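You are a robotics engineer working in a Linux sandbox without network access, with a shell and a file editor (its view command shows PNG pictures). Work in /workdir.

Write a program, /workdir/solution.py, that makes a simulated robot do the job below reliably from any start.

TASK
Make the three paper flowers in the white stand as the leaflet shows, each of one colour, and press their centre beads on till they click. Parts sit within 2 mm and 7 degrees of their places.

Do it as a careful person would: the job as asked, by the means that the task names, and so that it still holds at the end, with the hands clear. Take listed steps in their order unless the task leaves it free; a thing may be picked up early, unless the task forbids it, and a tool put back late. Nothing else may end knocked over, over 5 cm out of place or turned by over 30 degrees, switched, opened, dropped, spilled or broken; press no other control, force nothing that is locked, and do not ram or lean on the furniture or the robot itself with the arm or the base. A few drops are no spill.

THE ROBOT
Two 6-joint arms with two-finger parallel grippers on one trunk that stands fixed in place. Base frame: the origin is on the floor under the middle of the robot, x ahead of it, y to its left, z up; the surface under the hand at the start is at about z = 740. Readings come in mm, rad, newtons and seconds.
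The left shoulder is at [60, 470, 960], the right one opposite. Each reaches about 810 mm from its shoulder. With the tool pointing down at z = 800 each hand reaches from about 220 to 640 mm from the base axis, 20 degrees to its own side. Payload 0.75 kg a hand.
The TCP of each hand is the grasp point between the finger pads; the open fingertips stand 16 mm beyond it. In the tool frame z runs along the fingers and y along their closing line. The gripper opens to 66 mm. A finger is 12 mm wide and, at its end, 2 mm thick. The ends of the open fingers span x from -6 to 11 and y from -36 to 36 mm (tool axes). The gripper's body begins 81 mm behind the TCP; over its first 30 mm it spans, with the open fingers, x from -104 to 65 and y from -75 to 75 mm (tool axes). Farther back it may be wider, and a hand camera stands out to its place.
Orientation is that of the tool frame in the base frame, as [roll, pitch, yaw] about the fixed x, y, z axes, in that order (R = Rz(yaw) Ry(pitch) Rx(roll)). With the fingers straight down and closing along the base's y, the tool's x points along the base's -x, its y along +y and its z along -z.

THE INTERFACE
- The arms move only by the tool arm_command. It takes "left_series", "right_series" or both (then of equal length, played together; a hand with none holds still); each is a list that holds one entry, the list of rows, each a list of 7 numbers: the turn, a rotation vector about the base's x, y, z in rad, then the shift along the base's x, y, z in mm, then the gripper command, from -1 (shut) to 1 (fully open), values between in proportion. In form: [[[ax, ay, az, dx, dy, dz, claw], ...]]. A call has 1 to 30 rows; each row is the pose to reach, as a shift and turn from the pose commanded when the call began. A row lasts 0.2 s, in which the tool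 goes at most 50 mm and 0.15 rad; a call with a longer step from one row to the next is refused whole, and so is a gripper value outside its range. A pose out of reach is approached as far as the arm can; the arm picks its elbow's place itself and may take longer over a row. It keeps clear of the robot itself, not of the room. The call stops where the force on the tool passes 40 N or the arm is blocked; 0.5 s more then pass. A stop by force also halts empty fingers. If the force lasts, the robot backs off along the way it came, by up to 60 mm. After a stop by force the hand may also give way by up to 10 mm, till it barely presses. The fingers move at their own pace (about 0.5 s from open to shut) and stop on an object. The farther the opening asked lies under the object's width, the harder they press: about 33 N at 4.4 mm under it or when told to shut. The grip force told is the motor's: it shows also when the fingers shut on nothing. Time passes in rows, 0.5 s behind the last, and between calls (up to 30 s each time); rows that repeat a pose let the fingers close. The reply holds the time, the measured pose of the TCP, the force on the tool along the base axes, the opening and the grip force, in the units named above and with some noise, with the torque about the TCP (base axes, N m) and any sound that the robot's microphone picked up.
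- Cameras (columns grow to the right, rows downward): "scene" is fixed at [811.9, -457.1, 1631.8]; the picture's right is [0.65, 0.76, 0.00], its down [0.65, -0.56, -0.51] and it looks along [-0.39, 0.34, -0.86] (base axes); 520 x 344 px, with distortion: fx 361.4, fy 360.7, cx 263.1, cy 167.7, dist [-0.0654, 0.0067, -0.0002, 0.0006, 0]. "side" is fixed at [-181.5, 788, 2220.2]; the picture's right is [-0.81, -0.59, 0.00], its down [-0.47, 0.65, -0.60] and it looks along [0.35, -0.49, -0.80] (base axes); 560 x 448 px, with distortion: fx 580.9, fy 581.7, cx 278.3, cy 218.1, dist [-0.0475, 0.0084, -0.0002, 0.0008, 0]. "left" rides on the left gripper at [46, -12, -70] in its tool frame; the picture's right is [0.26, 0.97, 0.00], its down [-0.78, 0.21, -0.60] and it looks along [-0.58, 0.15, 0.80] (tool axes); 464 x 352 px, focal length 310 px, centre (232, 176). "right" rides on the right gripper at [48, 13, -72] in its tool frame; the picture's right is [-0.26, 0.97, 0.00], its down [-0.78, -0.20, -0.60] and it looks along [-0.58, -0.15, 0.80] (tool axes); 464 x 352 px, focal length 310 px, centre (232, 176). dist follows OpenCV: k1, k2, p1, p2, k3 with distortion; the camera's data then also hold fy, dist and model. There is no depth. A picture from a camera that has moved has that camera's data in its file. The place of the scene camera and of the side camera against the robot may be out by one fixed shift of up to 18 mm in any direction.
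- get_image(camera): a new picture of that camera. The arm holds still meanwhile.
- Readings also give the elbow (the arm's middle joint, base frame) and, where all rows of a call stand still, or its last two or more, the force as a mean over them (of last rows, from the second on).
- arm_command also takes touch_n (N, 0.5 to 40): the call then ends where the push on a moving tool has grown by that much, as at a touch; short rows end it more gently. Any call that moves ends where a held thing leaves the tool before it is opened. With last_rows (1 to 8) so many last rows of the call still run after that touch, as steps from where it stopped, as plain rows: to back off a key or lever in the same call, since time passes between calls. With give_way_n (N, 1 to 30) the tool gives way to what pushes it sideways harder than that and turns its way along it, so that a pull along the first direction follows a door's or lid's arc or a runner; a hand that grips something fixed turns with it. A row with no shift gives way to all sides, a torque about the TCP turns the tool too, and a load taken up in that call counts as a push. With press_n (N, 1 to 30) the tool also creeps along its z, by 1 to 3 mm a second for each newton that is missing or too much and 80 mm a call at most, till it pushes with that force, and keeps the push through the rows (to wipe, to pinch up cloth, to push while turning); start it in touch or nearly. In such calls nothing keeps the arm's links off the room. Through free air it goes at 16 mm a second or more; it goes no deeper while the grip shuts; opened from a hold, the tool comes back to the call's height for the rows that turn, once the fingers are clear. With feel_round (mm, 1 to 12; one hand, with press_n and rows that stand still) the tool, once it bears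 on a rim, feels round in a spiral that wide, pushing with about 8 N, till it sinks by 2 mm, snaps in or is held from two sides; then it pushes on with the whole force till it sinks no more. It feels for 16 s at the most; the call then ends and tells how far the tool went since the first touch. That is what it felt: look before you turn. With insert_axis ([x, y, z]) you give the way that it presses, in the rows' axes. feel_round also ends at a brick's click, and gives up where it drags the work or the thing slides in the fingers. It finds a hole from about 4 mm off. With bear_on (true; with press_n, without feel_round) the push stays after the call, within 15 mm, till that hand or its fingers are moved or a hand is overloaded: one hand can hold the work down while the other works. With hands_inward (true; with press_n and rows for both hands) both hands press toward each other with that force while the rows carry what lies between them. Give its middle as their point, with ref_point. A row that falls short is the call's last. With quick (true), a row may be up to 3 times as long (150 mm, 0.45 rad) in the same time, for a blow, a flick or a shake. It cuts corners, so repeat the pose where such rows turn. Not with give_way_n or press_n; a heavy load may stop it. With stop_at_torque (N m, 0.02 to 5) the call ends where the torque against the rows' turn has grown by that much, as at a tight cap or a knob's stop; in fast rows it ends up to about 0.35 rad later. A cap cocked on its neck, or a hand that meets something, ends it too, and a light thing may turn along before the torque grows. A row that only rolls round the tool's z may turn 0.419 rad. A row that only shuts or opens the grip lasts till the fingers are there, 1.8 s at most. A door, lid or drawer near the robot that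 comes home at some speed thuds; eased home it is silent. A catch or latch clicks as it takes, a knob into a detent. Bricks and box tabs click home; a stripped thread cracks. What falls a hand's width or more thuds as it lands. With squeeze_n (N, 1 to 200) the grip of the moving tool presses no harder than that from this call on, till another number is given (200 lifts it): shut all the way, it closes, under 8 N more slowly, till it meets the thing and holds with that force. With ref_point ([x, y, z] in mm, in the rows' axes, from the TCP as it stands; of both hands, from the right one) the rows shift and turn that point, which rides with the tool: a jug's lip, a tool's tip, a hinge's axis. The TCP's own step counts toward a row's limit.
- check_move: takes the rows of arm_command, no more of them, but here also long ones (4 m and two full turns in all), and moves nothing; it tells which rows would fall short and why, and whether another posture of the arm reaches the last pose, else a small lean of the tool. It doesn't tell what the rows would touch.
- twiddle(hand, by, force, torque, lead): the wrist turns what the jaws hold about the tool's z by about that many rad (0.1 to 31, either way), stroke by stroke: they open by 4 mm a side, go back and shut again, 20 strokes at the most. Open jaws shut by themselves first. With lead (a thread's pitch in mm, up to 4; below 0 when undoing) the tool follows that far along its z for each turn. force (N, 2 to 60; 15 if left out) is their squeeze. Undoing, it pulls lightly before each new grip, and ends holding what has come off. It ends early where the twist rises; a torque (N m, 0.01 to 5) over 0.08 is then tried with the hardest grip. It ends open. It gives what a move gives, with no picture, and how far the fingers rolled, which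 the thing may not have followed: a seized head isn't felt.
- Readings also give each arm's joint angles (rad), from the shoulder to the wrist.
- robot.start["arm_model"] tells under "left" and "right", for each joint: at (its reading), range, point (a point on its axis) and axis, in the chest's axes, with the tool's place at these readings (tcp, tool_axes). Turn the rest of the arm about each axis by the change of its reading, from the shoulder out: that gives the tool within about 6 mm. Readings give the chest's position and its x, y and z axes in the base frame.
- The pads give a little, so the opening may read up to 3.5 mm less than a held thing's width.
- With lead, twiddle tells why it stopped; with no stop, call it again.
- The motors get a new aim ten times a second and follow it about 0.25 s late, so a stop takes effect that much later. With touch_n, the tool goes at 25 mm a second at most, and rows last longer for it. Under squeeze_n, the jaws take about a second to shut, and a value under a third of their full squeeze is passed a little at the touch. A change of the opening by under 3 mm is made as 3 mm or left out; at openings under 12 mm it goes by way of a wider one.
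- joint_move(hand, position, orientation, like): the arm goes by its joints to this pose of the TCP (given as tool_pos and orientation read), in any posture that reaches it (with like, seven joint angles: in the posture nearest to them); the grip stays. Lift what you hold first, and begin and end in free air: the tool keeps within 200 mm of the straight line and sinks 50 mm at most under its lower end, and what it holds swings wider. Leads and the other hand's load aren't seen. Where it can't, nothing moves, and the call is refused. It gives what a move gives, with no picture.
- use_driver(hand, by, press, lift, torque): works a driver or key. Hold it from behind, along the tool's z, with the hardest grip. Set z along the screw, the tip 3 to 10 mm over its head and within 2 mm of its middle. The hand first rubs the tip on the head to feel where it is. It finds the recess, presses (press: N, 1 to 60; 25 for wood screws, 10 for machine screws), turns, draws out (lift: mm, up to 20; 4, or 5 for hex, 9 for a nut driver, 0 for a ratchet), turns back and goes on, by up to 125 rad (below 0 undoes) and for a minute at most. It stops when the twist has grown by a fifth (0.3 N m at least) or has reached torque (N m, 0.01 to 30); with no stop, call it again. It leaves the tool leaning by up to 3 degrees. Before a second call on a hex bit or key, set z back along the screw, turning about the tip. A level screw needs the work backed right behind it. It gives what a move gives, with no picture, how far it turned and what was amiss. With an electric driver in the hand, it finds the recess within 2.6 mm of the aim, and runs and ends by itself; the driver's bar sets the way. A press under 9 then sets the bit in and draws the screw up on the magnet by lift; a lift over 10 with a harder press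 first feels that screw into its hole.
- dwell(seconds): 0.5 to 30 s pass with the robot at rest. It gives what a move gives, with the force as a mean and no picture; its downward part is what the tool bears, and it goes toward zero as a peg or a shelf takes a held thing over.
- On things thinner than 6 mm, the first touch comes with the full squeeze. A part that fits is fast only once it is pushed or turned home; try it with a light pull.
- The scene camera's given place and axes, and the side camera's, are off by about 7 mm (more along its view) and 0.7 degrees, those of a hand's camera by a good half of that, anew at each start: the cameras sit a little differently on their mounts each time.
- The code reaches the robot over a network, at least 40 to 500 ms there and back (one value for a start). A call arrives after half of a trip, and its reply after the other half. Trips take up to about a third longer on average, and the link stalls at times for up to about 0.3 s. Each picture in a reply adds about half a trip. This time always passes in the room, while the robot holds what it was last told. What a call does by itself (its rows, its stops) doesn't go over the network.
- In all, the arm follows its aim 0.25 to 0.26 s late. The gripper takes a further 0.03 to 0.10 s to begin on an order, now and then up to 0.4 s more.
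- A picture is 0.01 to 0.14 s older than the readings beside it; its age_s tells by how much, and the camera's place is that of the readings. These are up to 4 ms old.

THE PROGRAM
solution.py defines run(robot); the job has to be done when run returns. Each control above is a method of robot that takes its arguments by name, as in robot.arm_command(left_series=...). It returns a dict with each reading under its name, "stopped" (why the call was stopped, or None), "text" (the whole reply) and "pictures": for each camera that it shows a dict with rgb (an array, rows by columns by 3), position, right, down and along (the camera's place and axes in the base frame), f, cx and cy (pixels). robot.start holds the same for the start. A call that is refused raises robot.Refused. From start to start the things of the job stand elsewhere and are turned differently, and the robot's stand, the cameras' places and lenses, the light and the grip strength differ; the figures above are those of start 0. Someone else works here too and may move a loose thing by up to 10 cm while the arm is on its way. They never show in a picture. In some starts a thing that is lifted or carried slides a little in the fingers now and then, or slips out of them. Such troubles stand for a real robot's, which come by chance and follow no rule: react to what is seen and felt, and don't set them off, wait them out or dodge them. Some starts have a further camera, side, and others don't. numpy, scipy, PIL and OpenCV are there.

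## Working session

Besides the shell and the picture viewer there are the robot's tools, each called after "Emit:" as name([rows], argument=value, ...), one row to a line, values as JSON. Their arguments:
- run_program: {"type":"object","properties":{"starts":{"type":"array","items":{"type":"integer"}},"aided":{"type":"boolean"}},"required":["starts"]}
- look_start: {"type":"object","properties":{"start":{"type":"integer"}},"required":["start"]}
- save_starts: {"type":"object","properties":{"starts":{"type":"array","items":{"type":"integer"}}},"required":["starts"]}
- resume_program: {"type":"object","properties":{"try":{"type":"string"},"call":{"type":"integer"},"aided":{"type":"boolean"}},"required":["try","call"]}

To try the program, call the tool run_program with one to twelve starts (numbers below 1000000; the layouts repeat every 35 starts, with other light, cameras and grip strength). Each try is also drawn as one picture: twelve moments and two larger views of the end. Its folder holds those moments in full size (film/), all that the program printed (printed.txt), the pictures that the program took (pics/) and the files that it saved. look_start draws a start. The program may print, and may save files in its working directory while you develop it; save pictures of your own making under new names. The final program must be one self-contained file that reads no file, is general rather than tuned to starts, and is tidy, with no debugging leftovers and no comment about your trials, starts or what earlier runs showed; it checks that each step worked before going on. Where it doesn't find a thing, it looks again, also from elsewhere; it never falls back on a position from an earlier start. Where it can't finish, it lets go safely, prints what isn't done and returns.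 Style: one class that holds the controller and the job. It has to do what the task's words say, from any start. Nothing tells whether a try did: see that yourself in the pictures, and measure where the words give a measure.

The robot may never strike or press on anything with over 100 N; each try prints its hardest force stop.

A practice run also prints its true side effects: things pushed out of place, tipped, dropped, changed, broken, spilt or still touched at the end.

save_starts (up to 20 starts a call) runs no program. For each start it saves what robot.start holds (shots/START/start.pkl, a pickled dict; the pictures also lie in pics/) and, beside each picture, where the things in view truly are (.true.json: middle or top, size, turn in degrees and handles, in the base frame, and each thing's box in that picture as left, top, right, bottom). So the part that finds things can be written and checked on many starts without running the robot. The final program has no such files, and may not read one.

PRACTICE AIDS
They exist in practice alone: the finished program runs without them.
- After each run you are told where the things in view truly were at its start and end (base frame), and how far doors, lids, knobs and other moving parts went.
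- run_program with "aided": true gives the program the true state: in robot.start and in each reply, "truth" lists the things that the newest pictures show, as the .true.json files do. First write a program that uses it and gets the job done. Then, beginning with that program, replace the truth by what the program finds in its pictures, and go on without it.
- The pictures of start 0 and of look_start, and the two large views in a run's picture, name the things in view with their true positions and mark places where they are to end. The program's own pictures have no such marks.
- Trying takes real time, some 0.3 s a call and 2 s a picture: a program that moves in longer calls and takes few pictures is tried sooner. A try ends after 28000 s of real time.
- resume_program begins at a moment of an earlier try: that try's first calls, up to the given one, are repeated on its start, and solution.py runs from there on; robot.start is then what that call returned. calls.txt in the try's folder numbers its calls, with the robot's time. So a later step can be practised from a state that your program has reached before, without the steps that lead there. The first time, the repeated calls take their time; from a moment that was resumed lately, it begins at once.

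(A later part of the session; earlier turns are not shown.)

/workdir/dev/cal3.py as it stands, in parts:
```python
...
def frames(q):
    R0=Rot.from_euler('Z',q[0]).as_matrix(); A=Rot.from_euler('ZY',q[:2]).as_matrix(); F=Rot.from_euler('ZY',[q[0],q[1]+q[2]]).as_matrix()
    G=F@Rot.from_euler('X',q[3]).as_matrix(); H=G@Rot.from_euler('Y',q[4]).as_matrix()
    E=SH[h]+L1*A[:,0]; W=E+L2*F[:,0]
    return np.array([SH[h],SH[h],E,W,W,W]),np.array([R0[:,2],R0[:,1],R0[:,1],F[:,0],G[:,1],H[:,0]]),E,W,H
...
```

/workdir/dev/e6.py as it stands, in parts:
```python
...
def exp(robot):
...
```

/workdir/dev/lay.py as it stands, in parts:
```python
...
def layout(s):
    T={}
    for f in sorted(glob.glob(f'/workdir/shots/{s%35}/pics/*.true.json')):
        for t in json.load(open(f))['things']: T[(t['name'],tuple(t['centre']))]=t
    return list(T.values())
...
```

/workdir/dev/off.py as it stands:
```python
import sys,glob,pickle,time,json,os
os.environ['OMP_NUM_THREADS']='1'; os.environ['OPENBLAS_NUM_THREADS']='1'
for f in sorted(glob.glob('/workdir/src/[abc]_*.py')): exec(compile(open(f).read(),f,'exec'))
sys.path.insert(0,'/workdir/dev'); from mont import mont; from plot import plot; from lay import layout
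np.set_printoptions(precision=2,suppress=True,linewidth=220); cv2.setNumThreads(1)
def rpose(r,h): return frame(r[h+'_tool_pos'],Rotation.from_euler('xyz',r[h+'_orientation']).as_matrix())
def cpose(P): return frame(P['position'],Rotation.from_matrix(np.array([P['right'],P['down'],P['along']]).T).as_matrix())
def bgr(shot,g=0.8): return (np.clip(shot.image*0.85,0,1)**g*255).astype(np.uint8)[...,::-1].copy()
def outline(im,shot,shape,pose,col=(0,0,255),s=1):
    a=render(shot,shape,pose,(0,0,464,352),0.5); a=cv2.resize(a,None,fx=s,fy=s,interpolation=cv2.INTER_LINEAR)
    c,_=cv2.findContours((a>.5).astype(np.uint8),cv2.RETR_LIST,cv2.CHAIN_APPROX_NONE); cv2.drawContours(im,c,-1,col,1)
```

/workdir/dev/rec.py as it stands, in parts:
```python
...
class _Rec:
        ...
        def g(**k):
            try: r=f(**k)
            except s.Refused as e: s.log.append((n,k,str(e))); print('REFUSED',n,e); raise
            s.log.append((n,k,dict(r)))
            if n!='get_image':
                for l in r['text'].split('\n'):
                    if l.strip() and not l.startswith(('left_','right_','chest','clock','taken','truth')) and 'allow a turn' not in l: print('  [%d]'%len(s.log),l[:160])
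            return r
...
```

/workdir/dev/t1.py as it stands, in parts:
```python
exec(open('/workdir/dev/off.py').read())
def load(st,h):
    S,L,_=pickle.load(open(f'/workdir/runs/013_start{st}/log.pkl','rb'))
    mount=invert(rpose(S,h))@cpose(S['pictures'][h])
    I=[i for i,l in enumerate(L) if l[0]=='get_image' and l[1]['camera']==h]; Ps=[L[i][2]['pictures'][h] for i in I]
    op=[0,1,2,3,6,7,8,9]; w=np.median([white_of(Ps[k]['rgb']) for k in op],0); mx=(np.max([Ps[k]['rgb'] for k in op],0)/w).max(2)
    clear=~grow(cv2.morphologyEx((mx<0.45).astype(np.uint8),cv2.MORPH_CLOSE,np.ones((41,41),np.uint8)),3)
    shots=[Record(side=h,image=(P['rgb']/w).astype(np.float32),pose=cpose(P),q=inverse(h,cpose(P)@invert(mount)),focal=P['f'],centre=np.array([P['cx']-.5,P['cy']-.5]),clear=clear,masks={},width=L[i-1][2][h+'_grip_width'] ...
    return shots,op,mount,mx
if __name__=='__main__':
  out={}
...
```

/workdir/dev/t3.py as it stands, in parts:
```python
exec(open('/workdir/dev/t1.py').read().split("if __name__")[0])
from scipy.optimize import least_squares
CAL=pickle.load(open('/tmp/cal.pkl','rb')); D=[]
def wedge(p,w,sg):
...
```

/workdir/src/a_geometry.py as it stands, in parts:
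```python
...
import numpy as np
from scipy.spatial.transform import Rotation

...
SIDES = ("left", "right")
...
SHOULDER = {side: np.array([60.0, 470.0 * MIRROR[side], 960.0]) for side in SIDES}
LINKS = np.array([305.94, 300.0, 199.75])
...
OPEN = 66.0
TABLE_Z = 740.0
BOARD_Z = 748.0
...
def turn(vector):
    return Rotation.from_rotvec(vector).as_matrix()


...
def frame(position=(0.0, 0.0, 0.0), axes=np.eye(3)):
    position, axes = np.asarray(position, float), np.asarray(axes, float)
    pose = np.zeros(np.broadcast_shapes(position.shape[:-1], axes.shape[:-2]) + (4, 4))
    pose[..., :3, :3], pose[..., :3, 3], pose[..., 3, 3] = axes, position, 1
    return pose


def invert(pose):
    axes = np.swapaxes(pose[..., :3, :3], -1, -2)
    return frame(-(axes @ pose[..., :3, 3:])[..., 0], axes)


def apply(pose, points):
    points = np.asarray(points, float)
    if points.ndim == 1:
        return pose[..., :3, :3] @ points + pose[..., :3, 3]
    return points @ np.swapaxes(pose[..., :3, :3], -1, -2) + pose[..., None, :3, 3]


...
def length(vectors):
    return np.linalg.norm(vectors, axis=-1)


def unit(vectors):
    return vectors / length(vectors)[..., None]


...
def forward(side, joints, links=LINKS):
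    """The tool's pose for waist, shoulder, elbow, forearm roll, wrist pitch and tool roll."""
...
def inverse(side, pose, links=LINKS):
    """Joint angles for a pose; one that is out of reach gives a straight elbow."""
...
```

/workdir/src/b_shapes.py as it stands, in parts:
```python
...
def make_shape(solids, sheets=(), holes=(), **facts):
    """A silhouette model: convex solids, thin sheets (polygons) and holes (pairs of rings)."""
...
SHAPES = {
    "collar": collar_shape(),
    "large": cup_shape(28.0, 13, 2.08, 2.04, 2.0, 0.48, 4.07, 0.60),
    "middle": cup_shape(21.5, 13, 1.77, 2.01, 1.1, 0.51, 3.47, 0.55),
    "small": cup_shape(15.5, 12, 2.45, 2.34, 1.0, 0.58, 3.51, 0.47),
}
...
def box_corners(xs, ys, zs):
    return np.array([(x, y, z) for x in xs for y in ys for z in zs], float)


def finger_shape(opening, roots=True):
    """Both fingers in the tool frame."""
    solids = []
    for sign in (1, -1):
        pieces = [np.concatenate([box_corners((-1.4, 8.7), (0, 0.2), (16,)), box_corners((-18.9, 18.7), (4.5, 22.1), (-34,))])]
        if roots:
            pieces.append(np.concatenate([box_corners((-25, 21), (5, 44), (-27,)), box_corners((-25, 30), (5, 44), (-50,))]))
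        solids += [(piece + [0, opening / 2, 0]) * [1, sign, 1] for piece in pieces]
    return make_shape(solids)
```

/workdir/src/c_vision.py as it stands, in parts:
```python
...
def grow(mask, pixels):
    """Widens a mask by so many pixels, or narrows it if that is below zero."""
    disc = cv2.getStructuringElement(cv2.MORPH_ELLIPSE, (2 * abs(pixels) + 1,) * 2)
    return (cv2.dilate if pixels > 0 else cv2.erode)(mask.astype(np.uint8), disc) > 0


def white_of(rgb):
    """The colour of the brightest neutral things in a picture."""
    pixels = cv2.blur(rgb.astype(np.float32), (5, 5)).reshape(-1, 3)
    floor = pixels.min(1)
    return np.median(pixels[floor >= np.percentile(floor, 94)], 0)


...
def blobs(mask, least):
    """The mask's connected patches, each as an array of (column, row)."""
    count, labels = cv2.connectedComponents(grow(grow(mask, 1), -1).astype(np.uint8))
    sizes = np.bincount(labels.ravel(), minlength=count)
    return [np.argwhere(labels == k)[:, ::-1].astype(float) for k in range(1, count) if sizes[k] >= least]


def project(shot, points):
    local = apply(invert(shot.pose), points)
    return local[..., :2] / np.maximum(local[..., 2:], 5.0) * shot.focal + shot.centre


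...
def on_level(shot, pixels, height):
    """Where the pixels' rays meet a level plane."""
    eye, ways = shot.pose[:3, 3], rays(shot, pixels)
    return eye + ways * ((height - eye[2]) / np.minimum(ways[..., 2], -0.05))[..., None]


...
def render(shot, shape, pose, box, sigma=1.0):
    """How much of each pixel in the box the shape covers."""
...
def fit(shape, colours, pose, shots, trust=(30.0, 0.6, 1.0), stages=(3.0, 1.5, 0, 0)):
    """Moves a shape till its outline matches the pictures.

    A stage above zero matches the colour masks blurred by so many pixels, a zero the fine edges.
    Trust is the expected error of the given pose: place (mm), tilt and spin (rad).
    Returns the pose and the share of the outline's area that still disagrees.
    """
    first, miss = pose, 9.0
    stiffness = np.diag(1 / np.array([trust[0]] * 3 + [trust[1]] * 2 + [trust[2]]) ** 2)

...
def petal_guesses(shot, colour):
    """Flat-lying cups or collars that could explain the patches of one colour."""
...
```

View /workdir/view/a.png

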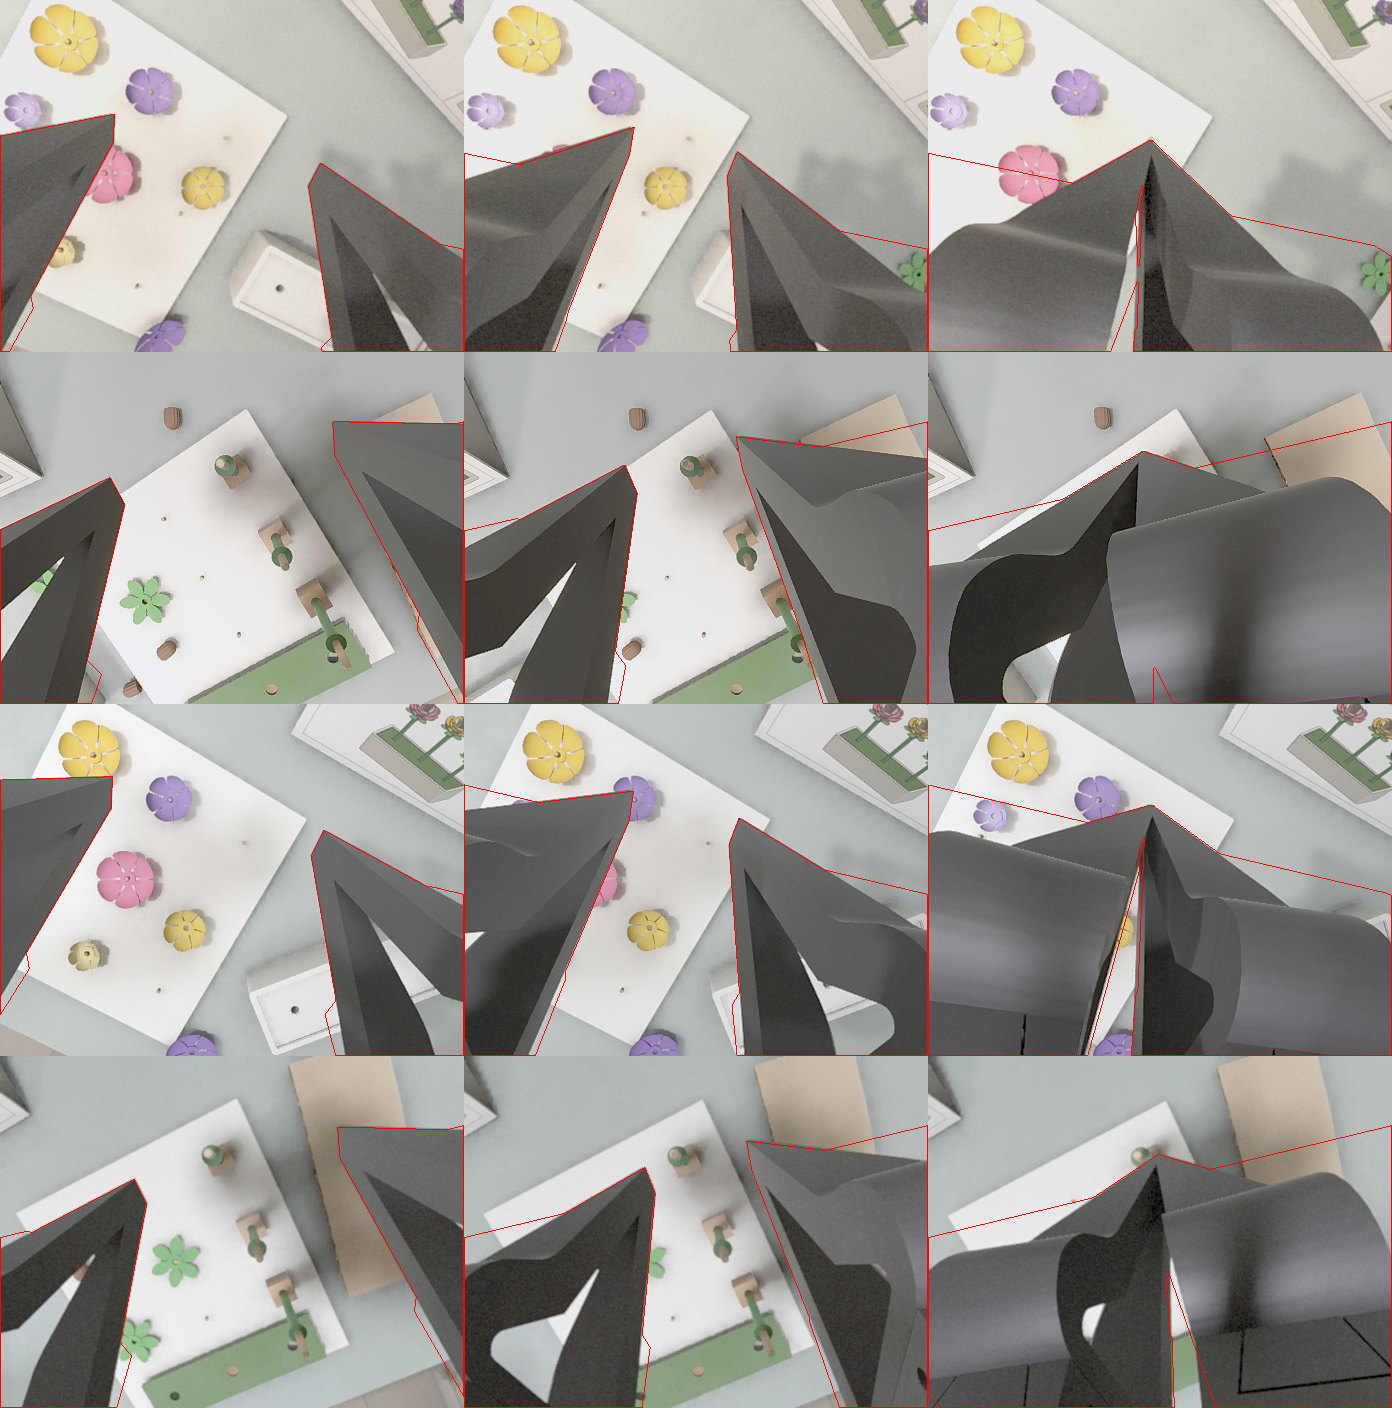

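```bash
cd /workdir; python3 - <<'E'
s=open('src/b_shapes.py').read()
i=s.index('def finger_shape')
s=s[:i]+'''def finger_shape(opening, roots=True):
    """Both fingers in the tool frame: a wedge each, and the block that it grows from."""
    pieces = [np.r_[box_corners((-1.4, 8.7), (0, 0.2), (16,)), box_corners((-18.9, 18.7), (4.5, 22.1), (-34,))]]
    if roots:
        pieces.append(np.r_[box_corners((-15, 20), (7, 37), (-32,)), box_corners((-15, 29), (7, 37), (-52,))])
    return make_shape([(piece + [0, opening / 2, 0]) * [1, sign, 1] for piece in pieces for sign in (1, -1)])
'''
open('src/b_shapes.py','w').write(s)
s=open('src/a_geometry.py').read().replace('from scipy.spatial.transform','from scipy.optimize import least_squares\nfrom scipy.spatial.transform')
open('src/a_geometry.py','w').write(s)
E
cat > src/e_calib.py <<'E'

    # ------------------------------------------------------------ calibration

    def arm_parts(self, side, errors=None):
        """An arm's true base, joint offsets, link lengths and camera mount."""
        arm = self.arms[side]
        e = (arm.errors if errors is None else errors) * ARM_ERRORS
        base = frame(SHOULDER[side] + e[8:11], turn([e[11], e[12], 0])) @ frame(-SHOULDER[side])
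        mount = frame(FINGERTIPS + e[13:16], turn(e[16:19])) @ frame(-FINGERTIPS) @ arm.mount
        return Record(base=base, offsets=e[:6], links=LINKS + [e[6], e[7], 0], mount=mount)

    def tool_pose(self, side, joints=None, model=None):
        """Where the tool truly is at these joint readings."""
        model = model or self.arms[side].model
        joints = self.arms[side].joints if joints is None else joints
        return model.base @ forward(side, joints + model.offsets, model.links)

    def joints_for(self, side, pose):
        """The joint readings at which the tool truly has this pose."""
        model = self.arms[side].model
        return inverse(side, invert(model.base) @ pose, model.links) - model.offsets

    def set_errors(self, side, errors, shots):
        arm = self.arms[side]
        arm.errors = errors
        arm.model = self.arm_parts(side)
        for shot in shots:
            if shot.side == side:
                shot.tool = self.tool_pose(side, shot.joints)
                shot.pose = shot.tool @ arm.model.mount

    def find_fingers(self, side, shots):
        """Places the camera on the hand by the outline of the open fingers, which stay dark in all pictures."""
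        arm = self.arms[side]
        dark = np.max([shot.image for shot in shots], 0).max(2) < 0.48
        filled = np.zeros(dark.shape, np.uint8)
        for pixels in blobs(grow(grow(dark, -3), 3), 3000):
            cv2.fillConvexPoly(filled, cv2.convexHull(pixels.astype(np.int32)), 1)
        view = Record(**vars(shots[0]))
        view.pose, view.clear = arm.mount, np.zeros(dark.shape, bool)
        view.clear[:270, 25:-25] = True
        view.masks = {"finger": grow(filled, -3) | (dark & grow(filled, 3))}
        pose, miss = fit(finger_shape(OPEN, roots=False), ["finger"], frame(), [view], (8, 5e-4, 5e-4), (10, 4, 1.5, 1))
        if miss > 0.05:
            return False
        arm.mount = invert(pose) @ arm.mount
        self.set_errors(side, arm.errors, shots)
        for shot in shots:
            shot.clear, shot.masks = self.past_fingers(shot), {}
        return True

    def past_fingers(self, shot):
        """The pixels that the fingers leave free."""
        height, width = shot.image.shape[:2]
        return ~grow(render(shot, finger_shape(shot.opening), shot.tool, (0, 0, width, height)) > 0.3, 2)

    def landmarks_in(self, shots):
        """Cups and collars that are wholly in view, as points in the cameras' frames."""
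        marks = []
        for shot in shots:
            for part in self.petal_parts(shot):
                if part.miss < 0.06 and part.shown > 0.93:
                    local = apply(invert(shot.pose) @ part.pose, SHAPES[part.kind].centre)
                    marks.append(Record(shot=shot, colour=part.colour, local=local, lift=SHAPES[part.kind].centre[2],
                                        level=part.pose[2, 2] > 0.985))
        return marks

    def guess_wrist(self, side, marks):
        """The wrist offsets at which the pictures agree best on where the landmarks lie."""
        steps = np.arange(-3.5, 3.6, 0.45)
        tries = np.zeros((len(steps) ** 3, 6))
        tries[:, 3:] = box_corners(steps, steps, steps)
        joints = np.array([mark.shot.joints for mark in marks]) + (tries * ARM_ERRORS[:6])[:, None]
        cameras = forward(side, joints) @ self.arms[side].mount
        ways = (cameras[..., :3, :3] @ np.array([mark.local for mark in marks])[..., None])[..., 0]
        spots = cameras[..., :2, 3] + ways[..., :2] * (BOARD_Z + 4 - cameras[..., 2:3, 3]) / ways[..., 2:]
        score = -0.05 * (tries ** 2).sum(1)
        for i, a in enumerate(marks):
            for j, b in enumerate(marks[:i]):
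                if a.colour == b.colour and a.shot is not b.shot:
                    score += np.exp(-(length(spots[:, i] - spots[:, j]) / 12) ** 2)
        return np.r_[tries[np.argmax(score)], np.zeros(len(ARM_ERRORS) - 6)]

    def adjust(self, marks, gate, use_range):
        """Fits both arms' errors and the landmarks' places to all sightings; returns each arm's good sightings."""
        groups = []
        for mark in marks:
            spot = on_level(mark.shot, project(mark.shot, apply(mark.shot.pose, mark.local)), BOARD_Z + 4)
            near = [g for g in groups if g.colour == mark.colour and length(np.mean(g.spots, 0) - spot) < gate]
            if not near:
                near = [Record(colour=mark.colour, spots=[], marks=[])]
                groups += near
            near[0].spots.append(spot)
            near[0].marks.append(mark)
        groups = [g for g in groups if len(g.marks) > 1]
        if not groups:
            return {side: 0 for side in SIDES}
        seen = {side: [(k, mark) for k, g in enumerate(groups) for mark in g.marks if mark.shot.side == side]
                for side in SIDES}
        lifts = np.array([np.median([mark.lift for mark in g.marks]) for g in groups])
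        level = np.array([np.mean([mark.level for mark in g.marks]) > 0.6 for g in groups])
        floors, doubt, count = np.full(len(groups), BOARD_Z - 2), np.full(len(groups), 5.0), len(ARM_ERRORS)

        def misfits(x, side):
            if not seen[side]:
                return np.zeros((0, 3))
            model = self.arm_parts(side, x[SIDES.index(side) * count:][:count])
            cameras = self.tool_pose(side, np.array([mark.shot.joints for _, mark in seen[side]]), model) @ model.mount
            places = x[2 * count:].reshape(-1, 3)[[k for k, _ in seen[side]]]
            due, got = apply(invert(cameras), places[:, None])[:, 0], np.array([mark.local for _, mark in seen[side]])
            return np.c_[(due[:, :2] / due[:, 2:] - got[:, :2] / got[:, 2:]) / 1e-3,
                         (due[:, 2] / got[:, 2] - 1) / 0.02 * use_range]

        def residuals(x, softness):
            errors = np.concatenate([misfits(x, side) for side in SIDES])
            squared = (errors ** 2).sum(1, keepdims=True) / softness ** 2 + 1e-9
            return np.r_[(errors * np.sqrt(np.log1p(squared) / squared)).ravel(), x[:2 * count],
                         (x[2 * count + 2::3] - lifts - floors) / doubt]

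        x = np.r_[self.arms["left"].errors, self.arms["right"].errors, np.ravel([np.mean(g.spots, 0) for g in groups])]
        for softness in (30, 8, 3):
            x = least_squares(residuals, x, args=(softness,), method="lm", ftol=1e-4).x
        if use_range:
            feet, tries = x[2 * count + 2::3] - lifts, np.linspace(-6, 6, 49)[:, None]
            nearest = np.where(feet + tries > (TABLE_Z + BOARD_Z) / 2, BOARD_Z, TABLE_Z)
            closeness = np.exp(-((feet + tries - nearest) / 1.2) ** 2) * level
            best = np.argmax(closeness.sum(1) - 0.01 * tries[:, 0] ** 2)
            floors, doubt = nearest[best], np.where(closeness[best] > 0.2, 0.7, 8.0)
            x = least_squares(residuals, x, args=(3,), method="lm", ftol=1e-4).x
        for k, side in enumerate(SIDES):
            self.set_errors(side, x[k * count:][:count], self.overview)
        return {side: int((length(misfits(x, side)) < 4).sum()) for side in SIDES}

    def calibrate(self):
        """Learns from the overview how far each arm and camera truly is from its readings."""
        marks = self.landmarks_in(self.overview)
        for side in SIDES:
            own = [mark for mark in marks if mark.shot.side == side]
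            if len(own) < 6:
                return False
            self.set_errors(side, self.guess_wrist(side, own), self.overview)
        self.adjust(marks, 25, False)
        return min(self.adjust(self.landmarks_in(self.overview), 10, True).values()) >= 9
E
cat > src/d_head.py <<'E'


# ---------------------------------------------------------------- the job

# How far joint offsets, link lengths, base place, base tilt, camera place and camera turn may be off.
ARM_ERRORS = np.array([.015, .015, .015, .06, .04, .06, 3, 3, 4, 4, 4, .006, .006, .5, .5, .5, .004, .004, .004])
FINGERTIPS = np.array([3.6, 0.0, 16.0])


class Florist:
    """Controls both arms and does the job."""

    def __init__(self, robot):
        self.robot = robot
        self.arms = {}
        for side in SIDES:
            tool = self.read_pose(robot.start, side)
            picture = robot.start["pictures"][side]
            axes = Rotation.from_matrix(np.transpose([picture[name] for name in ("right", "down", "along")]))
            self.arms[side] = Record(mount=invert(tool) @ frame(picture["position"], axes.as_matrix()),
                                     white=white_of(picture["rgb"]), aim=tool, joints=inverse(side, tool),
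                                     opening=OPEN, grip=1.0)
            self.set_errors(side, np.zeros(len(ARM_ERRORS)), [])
        self.overview = []

    @staticmethod
    def read_pose(reply, side):
        return frame(reply[side + "_tool_pos"], Rotation.from_euler("xyz", reply[side + "_orientation"]).as_matrix())

    def make_shot(self, side, picture):
        arm = self.arms[side]
        shot = Record(side=side, image=(picture["rgb"] / arm.white).astype(np.float32), joints=arm.joints,
                      opening=arm.opening, focal=picture["f"], centre=np.array([picture["cx"], picture["cy"]]) - 0.5,
                      tool=self.tool_pose(side), masks={})
        shot.pose = shot.tool @ arm.model.mount
        shot.clear = self.past_fingers(shot)
        return shot

    def petal_parts(self, shot):
        """The cups and collars in a picture."""
        parts = []
        for colour in ("pink", "yellow", "purple", "green"):
            for kind, guess in petal_guesses(shot, colour):
                pose, miss = fit(SHAPES[kind], [colour], guess, [shot], stages=(2.5, 0, 0))
                if miss < 0.3:
                    parts.append(Record(kind=kind, colour=colour, pose=pose, miss=miss, shown=shown(shot, SHAPES[kind], pose)))
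        return parts
E
cat >> src/c_vision.py <<'E'


def sample(image, pixels, outside=0):
    """The image's values at the pixels."""
    columns, rows = np.moveaxis(np.round(np.clip(pixels, -9, 9999)).astype(int), -1, 0)
    inside = (columns >= 0) & (columns < image.shape[1]) & (rows >= 0) & (rows < image.shape[0])
    values = image[np.where(inside, rows, 0), np.where(inside, columns, 0)]
    values[~inside] = outside
    return values


def shown(shot, shape, pose):
    """The share of a shape that is in the picture and not behind a finger."""
    return sample(shot.clear, project(shot, apply(pose, shape.points))).mean()
E
sed -i 's/\[abc\]_/[a-y]_/' dev/off.py
cat > dev/t5.py <<'E'
exec(open('/workdir/dev/off.py').read().replace("for f in sorted(glob.glob('/workdir/src/[a-y]_*.py')): exec(compile(open(f).read(),f,'exec'))","exec(compile(''.join(open(f).read() for f in sorted(glob.glob('/workdir/src/[a-y]_*.py'))),'all','exec'))"))
def load13(st):
    S,L,_=pickle.load(open(f'/workdir/runs/013_start{st}/log.pkl','rb')); F=Florist(Record(start=S))
    for h in SIDES:
        I=[i for i,l in enumerate(L) if l[0]=='get_image' and l[1]['camera']==h and L[i-1][2][h+'_grip_width']>60]
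        F.arms[h].white=np.median([white_of(L[i][2]['pictures'][h]['rgb']) for i in I],0); sh=[]
        for i in I: F.arms[h].joints=inverse(h,rpose(L[i-1][2],h)); sh.append(F.make_shot(h,L[i][2]['pictures'][h]))
        assert F.find_fingers(h,sh); F.overview+=sh
    return F
if __name__=='__main__':
  for st in map(int,sys.argv[1:]):
    t0=time.time(); F=load13(st); ok=F.calibrate(); print(st,ok,round(time.time()-t0))
    for h in SIDES: print('  ',h,(F.arms[h].errors*ARM_ERRORS*np.where(ARM_ERRORS<.1,1e3,1)).round(1))
    TR=np.array([t['centre'] for t in layout(st)]); E={h:[] for h in SIDES}
    for m in F.landmarks_in(F.overview):
        w=on_level(m.shot,project(m.shot,apply(m.shot.pose,m.local)),0); p=apply(m.shot.pose,m.local); j=np.argmin(length(TR-p)); r=unit(p-m.shot.pose[:3,3]); e=TR[j]-p
        if length(e)<20: E[m.shot.side].append(e-r*(e@r))
    for h in SIDES: print('   lateral err',h,len(E[h]),np.mean(E[h],0),np.std(E[h],0))
    F.robot=None; pickle.dump(F.__dict__,open(f'/tmp/F{st}.pkl','wb'))
E
python3 dev/t5.py 8 1 9 > /tmp/o1 2>&1 & python3 dev/t5.py 23 33; wait; cat /tmp/o1
```

```text
23 True 16
   left [ 13.1  -6.4  -8.7 -44.   27.2 -87.    0.5   1.2   0.9   0.6  -1.5  -3.9   4.4   0.4  -0.5  -0.2  -3.1  -3.4  -0.3]
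   right [-0.8 -2.9 -6.2 -5.7 18.2 16.2 -0.4 -0.1 -0.9 -0.6 -1.7 -0.1 -0.8 -0.1 -0.1  0.1  1.3 -0.6  0.1]
   lateral err left 27 [-0.09  1.74 -0.46] [0.81 0.62 0.66]
   lateral err right 13 [1.41 1.81 0.16] [0.2  0.31 0.61]
33 True 15
   left [-10.7  -0.    8.3  53.8  31.3 -11.2  -0.5  -1.   -0.8   0.5   2.7  -0.1  -0.5  -0.4   0.1   0.    2.1  -7.6  -0.1]
   right [   0.3    4.   -11.4   21.3   32.3 -122.7    0.5   -1.3    0.8   -0.5    2.3   -0.7   -0.1   -0.2    0.1   -0.3    0.9   -5.7   -0.6]
   lateral err left 22 [ 8.55 -3.99 -0.05] [1.46 1.43 2.44]
   lateral err right 11 [ 4.88 -3.33 -0.69] [0.95 1.33 1.54]
8 True 16
   left [   0.    -5.3    3.1 -138.1  -22.5  -16.2    0.7   -1.8    0.     0.     0.4   -2.6    0.4   -0.1    0.     0.3   -6.     2.    -0.1]
   right [ -0.    3.3  -2.4 -12.2 -15.8  42.9  -0.5  -1.6   0.   -0.    0.3   0.   -0.5  -0.1  -0.1  -0.1   3.6  -0.1   0.2]
   lateral err left 1 [ 4.33 18.11 -4.68] [0. 0. 0.]
   lateral err right 14 [-2.65  1.74  0.51] [1.26 1.03 1.26]
1 False 16
   left [ -7.5  -1.6  -1.6  -8.9 -22.4 -19.3   2.7   0.7  -0.4  -0.7   0.1   2.9   1.7   0.3   0.2  -0.2   2.6   2.2  -0.1]
   right [  2.1   4.3  -5.2 -34.1  22.5  57.7  -0.1  -0.6   0.4   0.7   1.2  -1.6  -0.9  -0.   -0.2  -0.1   1.6  -1.    0.3]
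   lateral err left 21 [-4.1   5.14 -0.39] [1.71 1.47 1.8 ]
   lateral err right 8 [-0.62  3.89  1.66] [0.75 1.   1.41]
9 True 14
   left [  0.2   3.9  -6.7   5.1  14.1 -94.5   0.9   0.4   0.4  -1.1   1.6  -2.4   2.7   0.3  -0.3  -0.1  -1.4   0.3  -0.4]
   right [  4.7   3.8 -11.8 -10.9  -2.2 128.4  -1.9  -1.7  -0.4   1.1   0.3  -0.8  -0.5   0.1   0.   -0.1   1.1  -1.6   0.6]
   lateral err left 26 [-0.62  0.61 -0.14] [0.37 0.37 0.35]
   lateral err right 13 [-1.14 -0.3  -0.11] [0.4  0.37 0.41]
```

```bash
cd /workdir; ls; ls src dev runs; wc -l src/* dev/*
```

```text
dev
pics
runs
shots
solution.py
src
start0
view
dev:
base.py
base2.py
cal1.pkl
cal1.py
cal2.py
cal3.py
e1.py
e2.py
e3.py
e4.py
e5.py
e6.py
kin.py
lay.py
mont.py
off.py
plot.py
rec.py
rect.py
shape.py
sum.py
t1.py
t2.py
t3.py
t4.py
t5.py
up.py
vis0.py

runs:
002_start1
004_start0
005_start0
006_start0
007_start0
008_start0
008_start3
009_start0
010_start0
010_start35
010_start70
011_start0
012_start0
013_start1
013_start23
013_start33
013_start8
013_start9

src:
a_geometry.py
b_shapes.py
c_vision.py
d_head.py
e_calib.py
   119 src/a_geometry.py
    68 src/b_shapes.py
   194 src/c_vision.py
    47 src/d_head.py
   143 src/e_calib.py
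    76 dev/base.py
    37 dev/base2.py
   187 dev/cal1.pkl
    32 dev/cal1.py
    44 dev/cal2.py
    44 dev/cal3.py
    12 dev/e1.py
    35 dev/e2.py
    26 dev/e3.py
    23 dev/e4.py
    14 dev/e5.py
    37 dev/e6.py
    33 dev/kin.py
    16 dev/lay.py
    13 dev/mont.py
    11 dev/off.py
    16 dev/plot.py
    16 dev/rec.py
    12 dev/rect.py
    44 dev/shape.py
    11 dev/sum.py
    26 dev/t1.py
    34 dev/t2.py
    29 dev/t3.py
    15 dev/t4.py
    19 dev/t5.py
     8 dev/up.py
    71 dev/vis0.py
  1512 total
```

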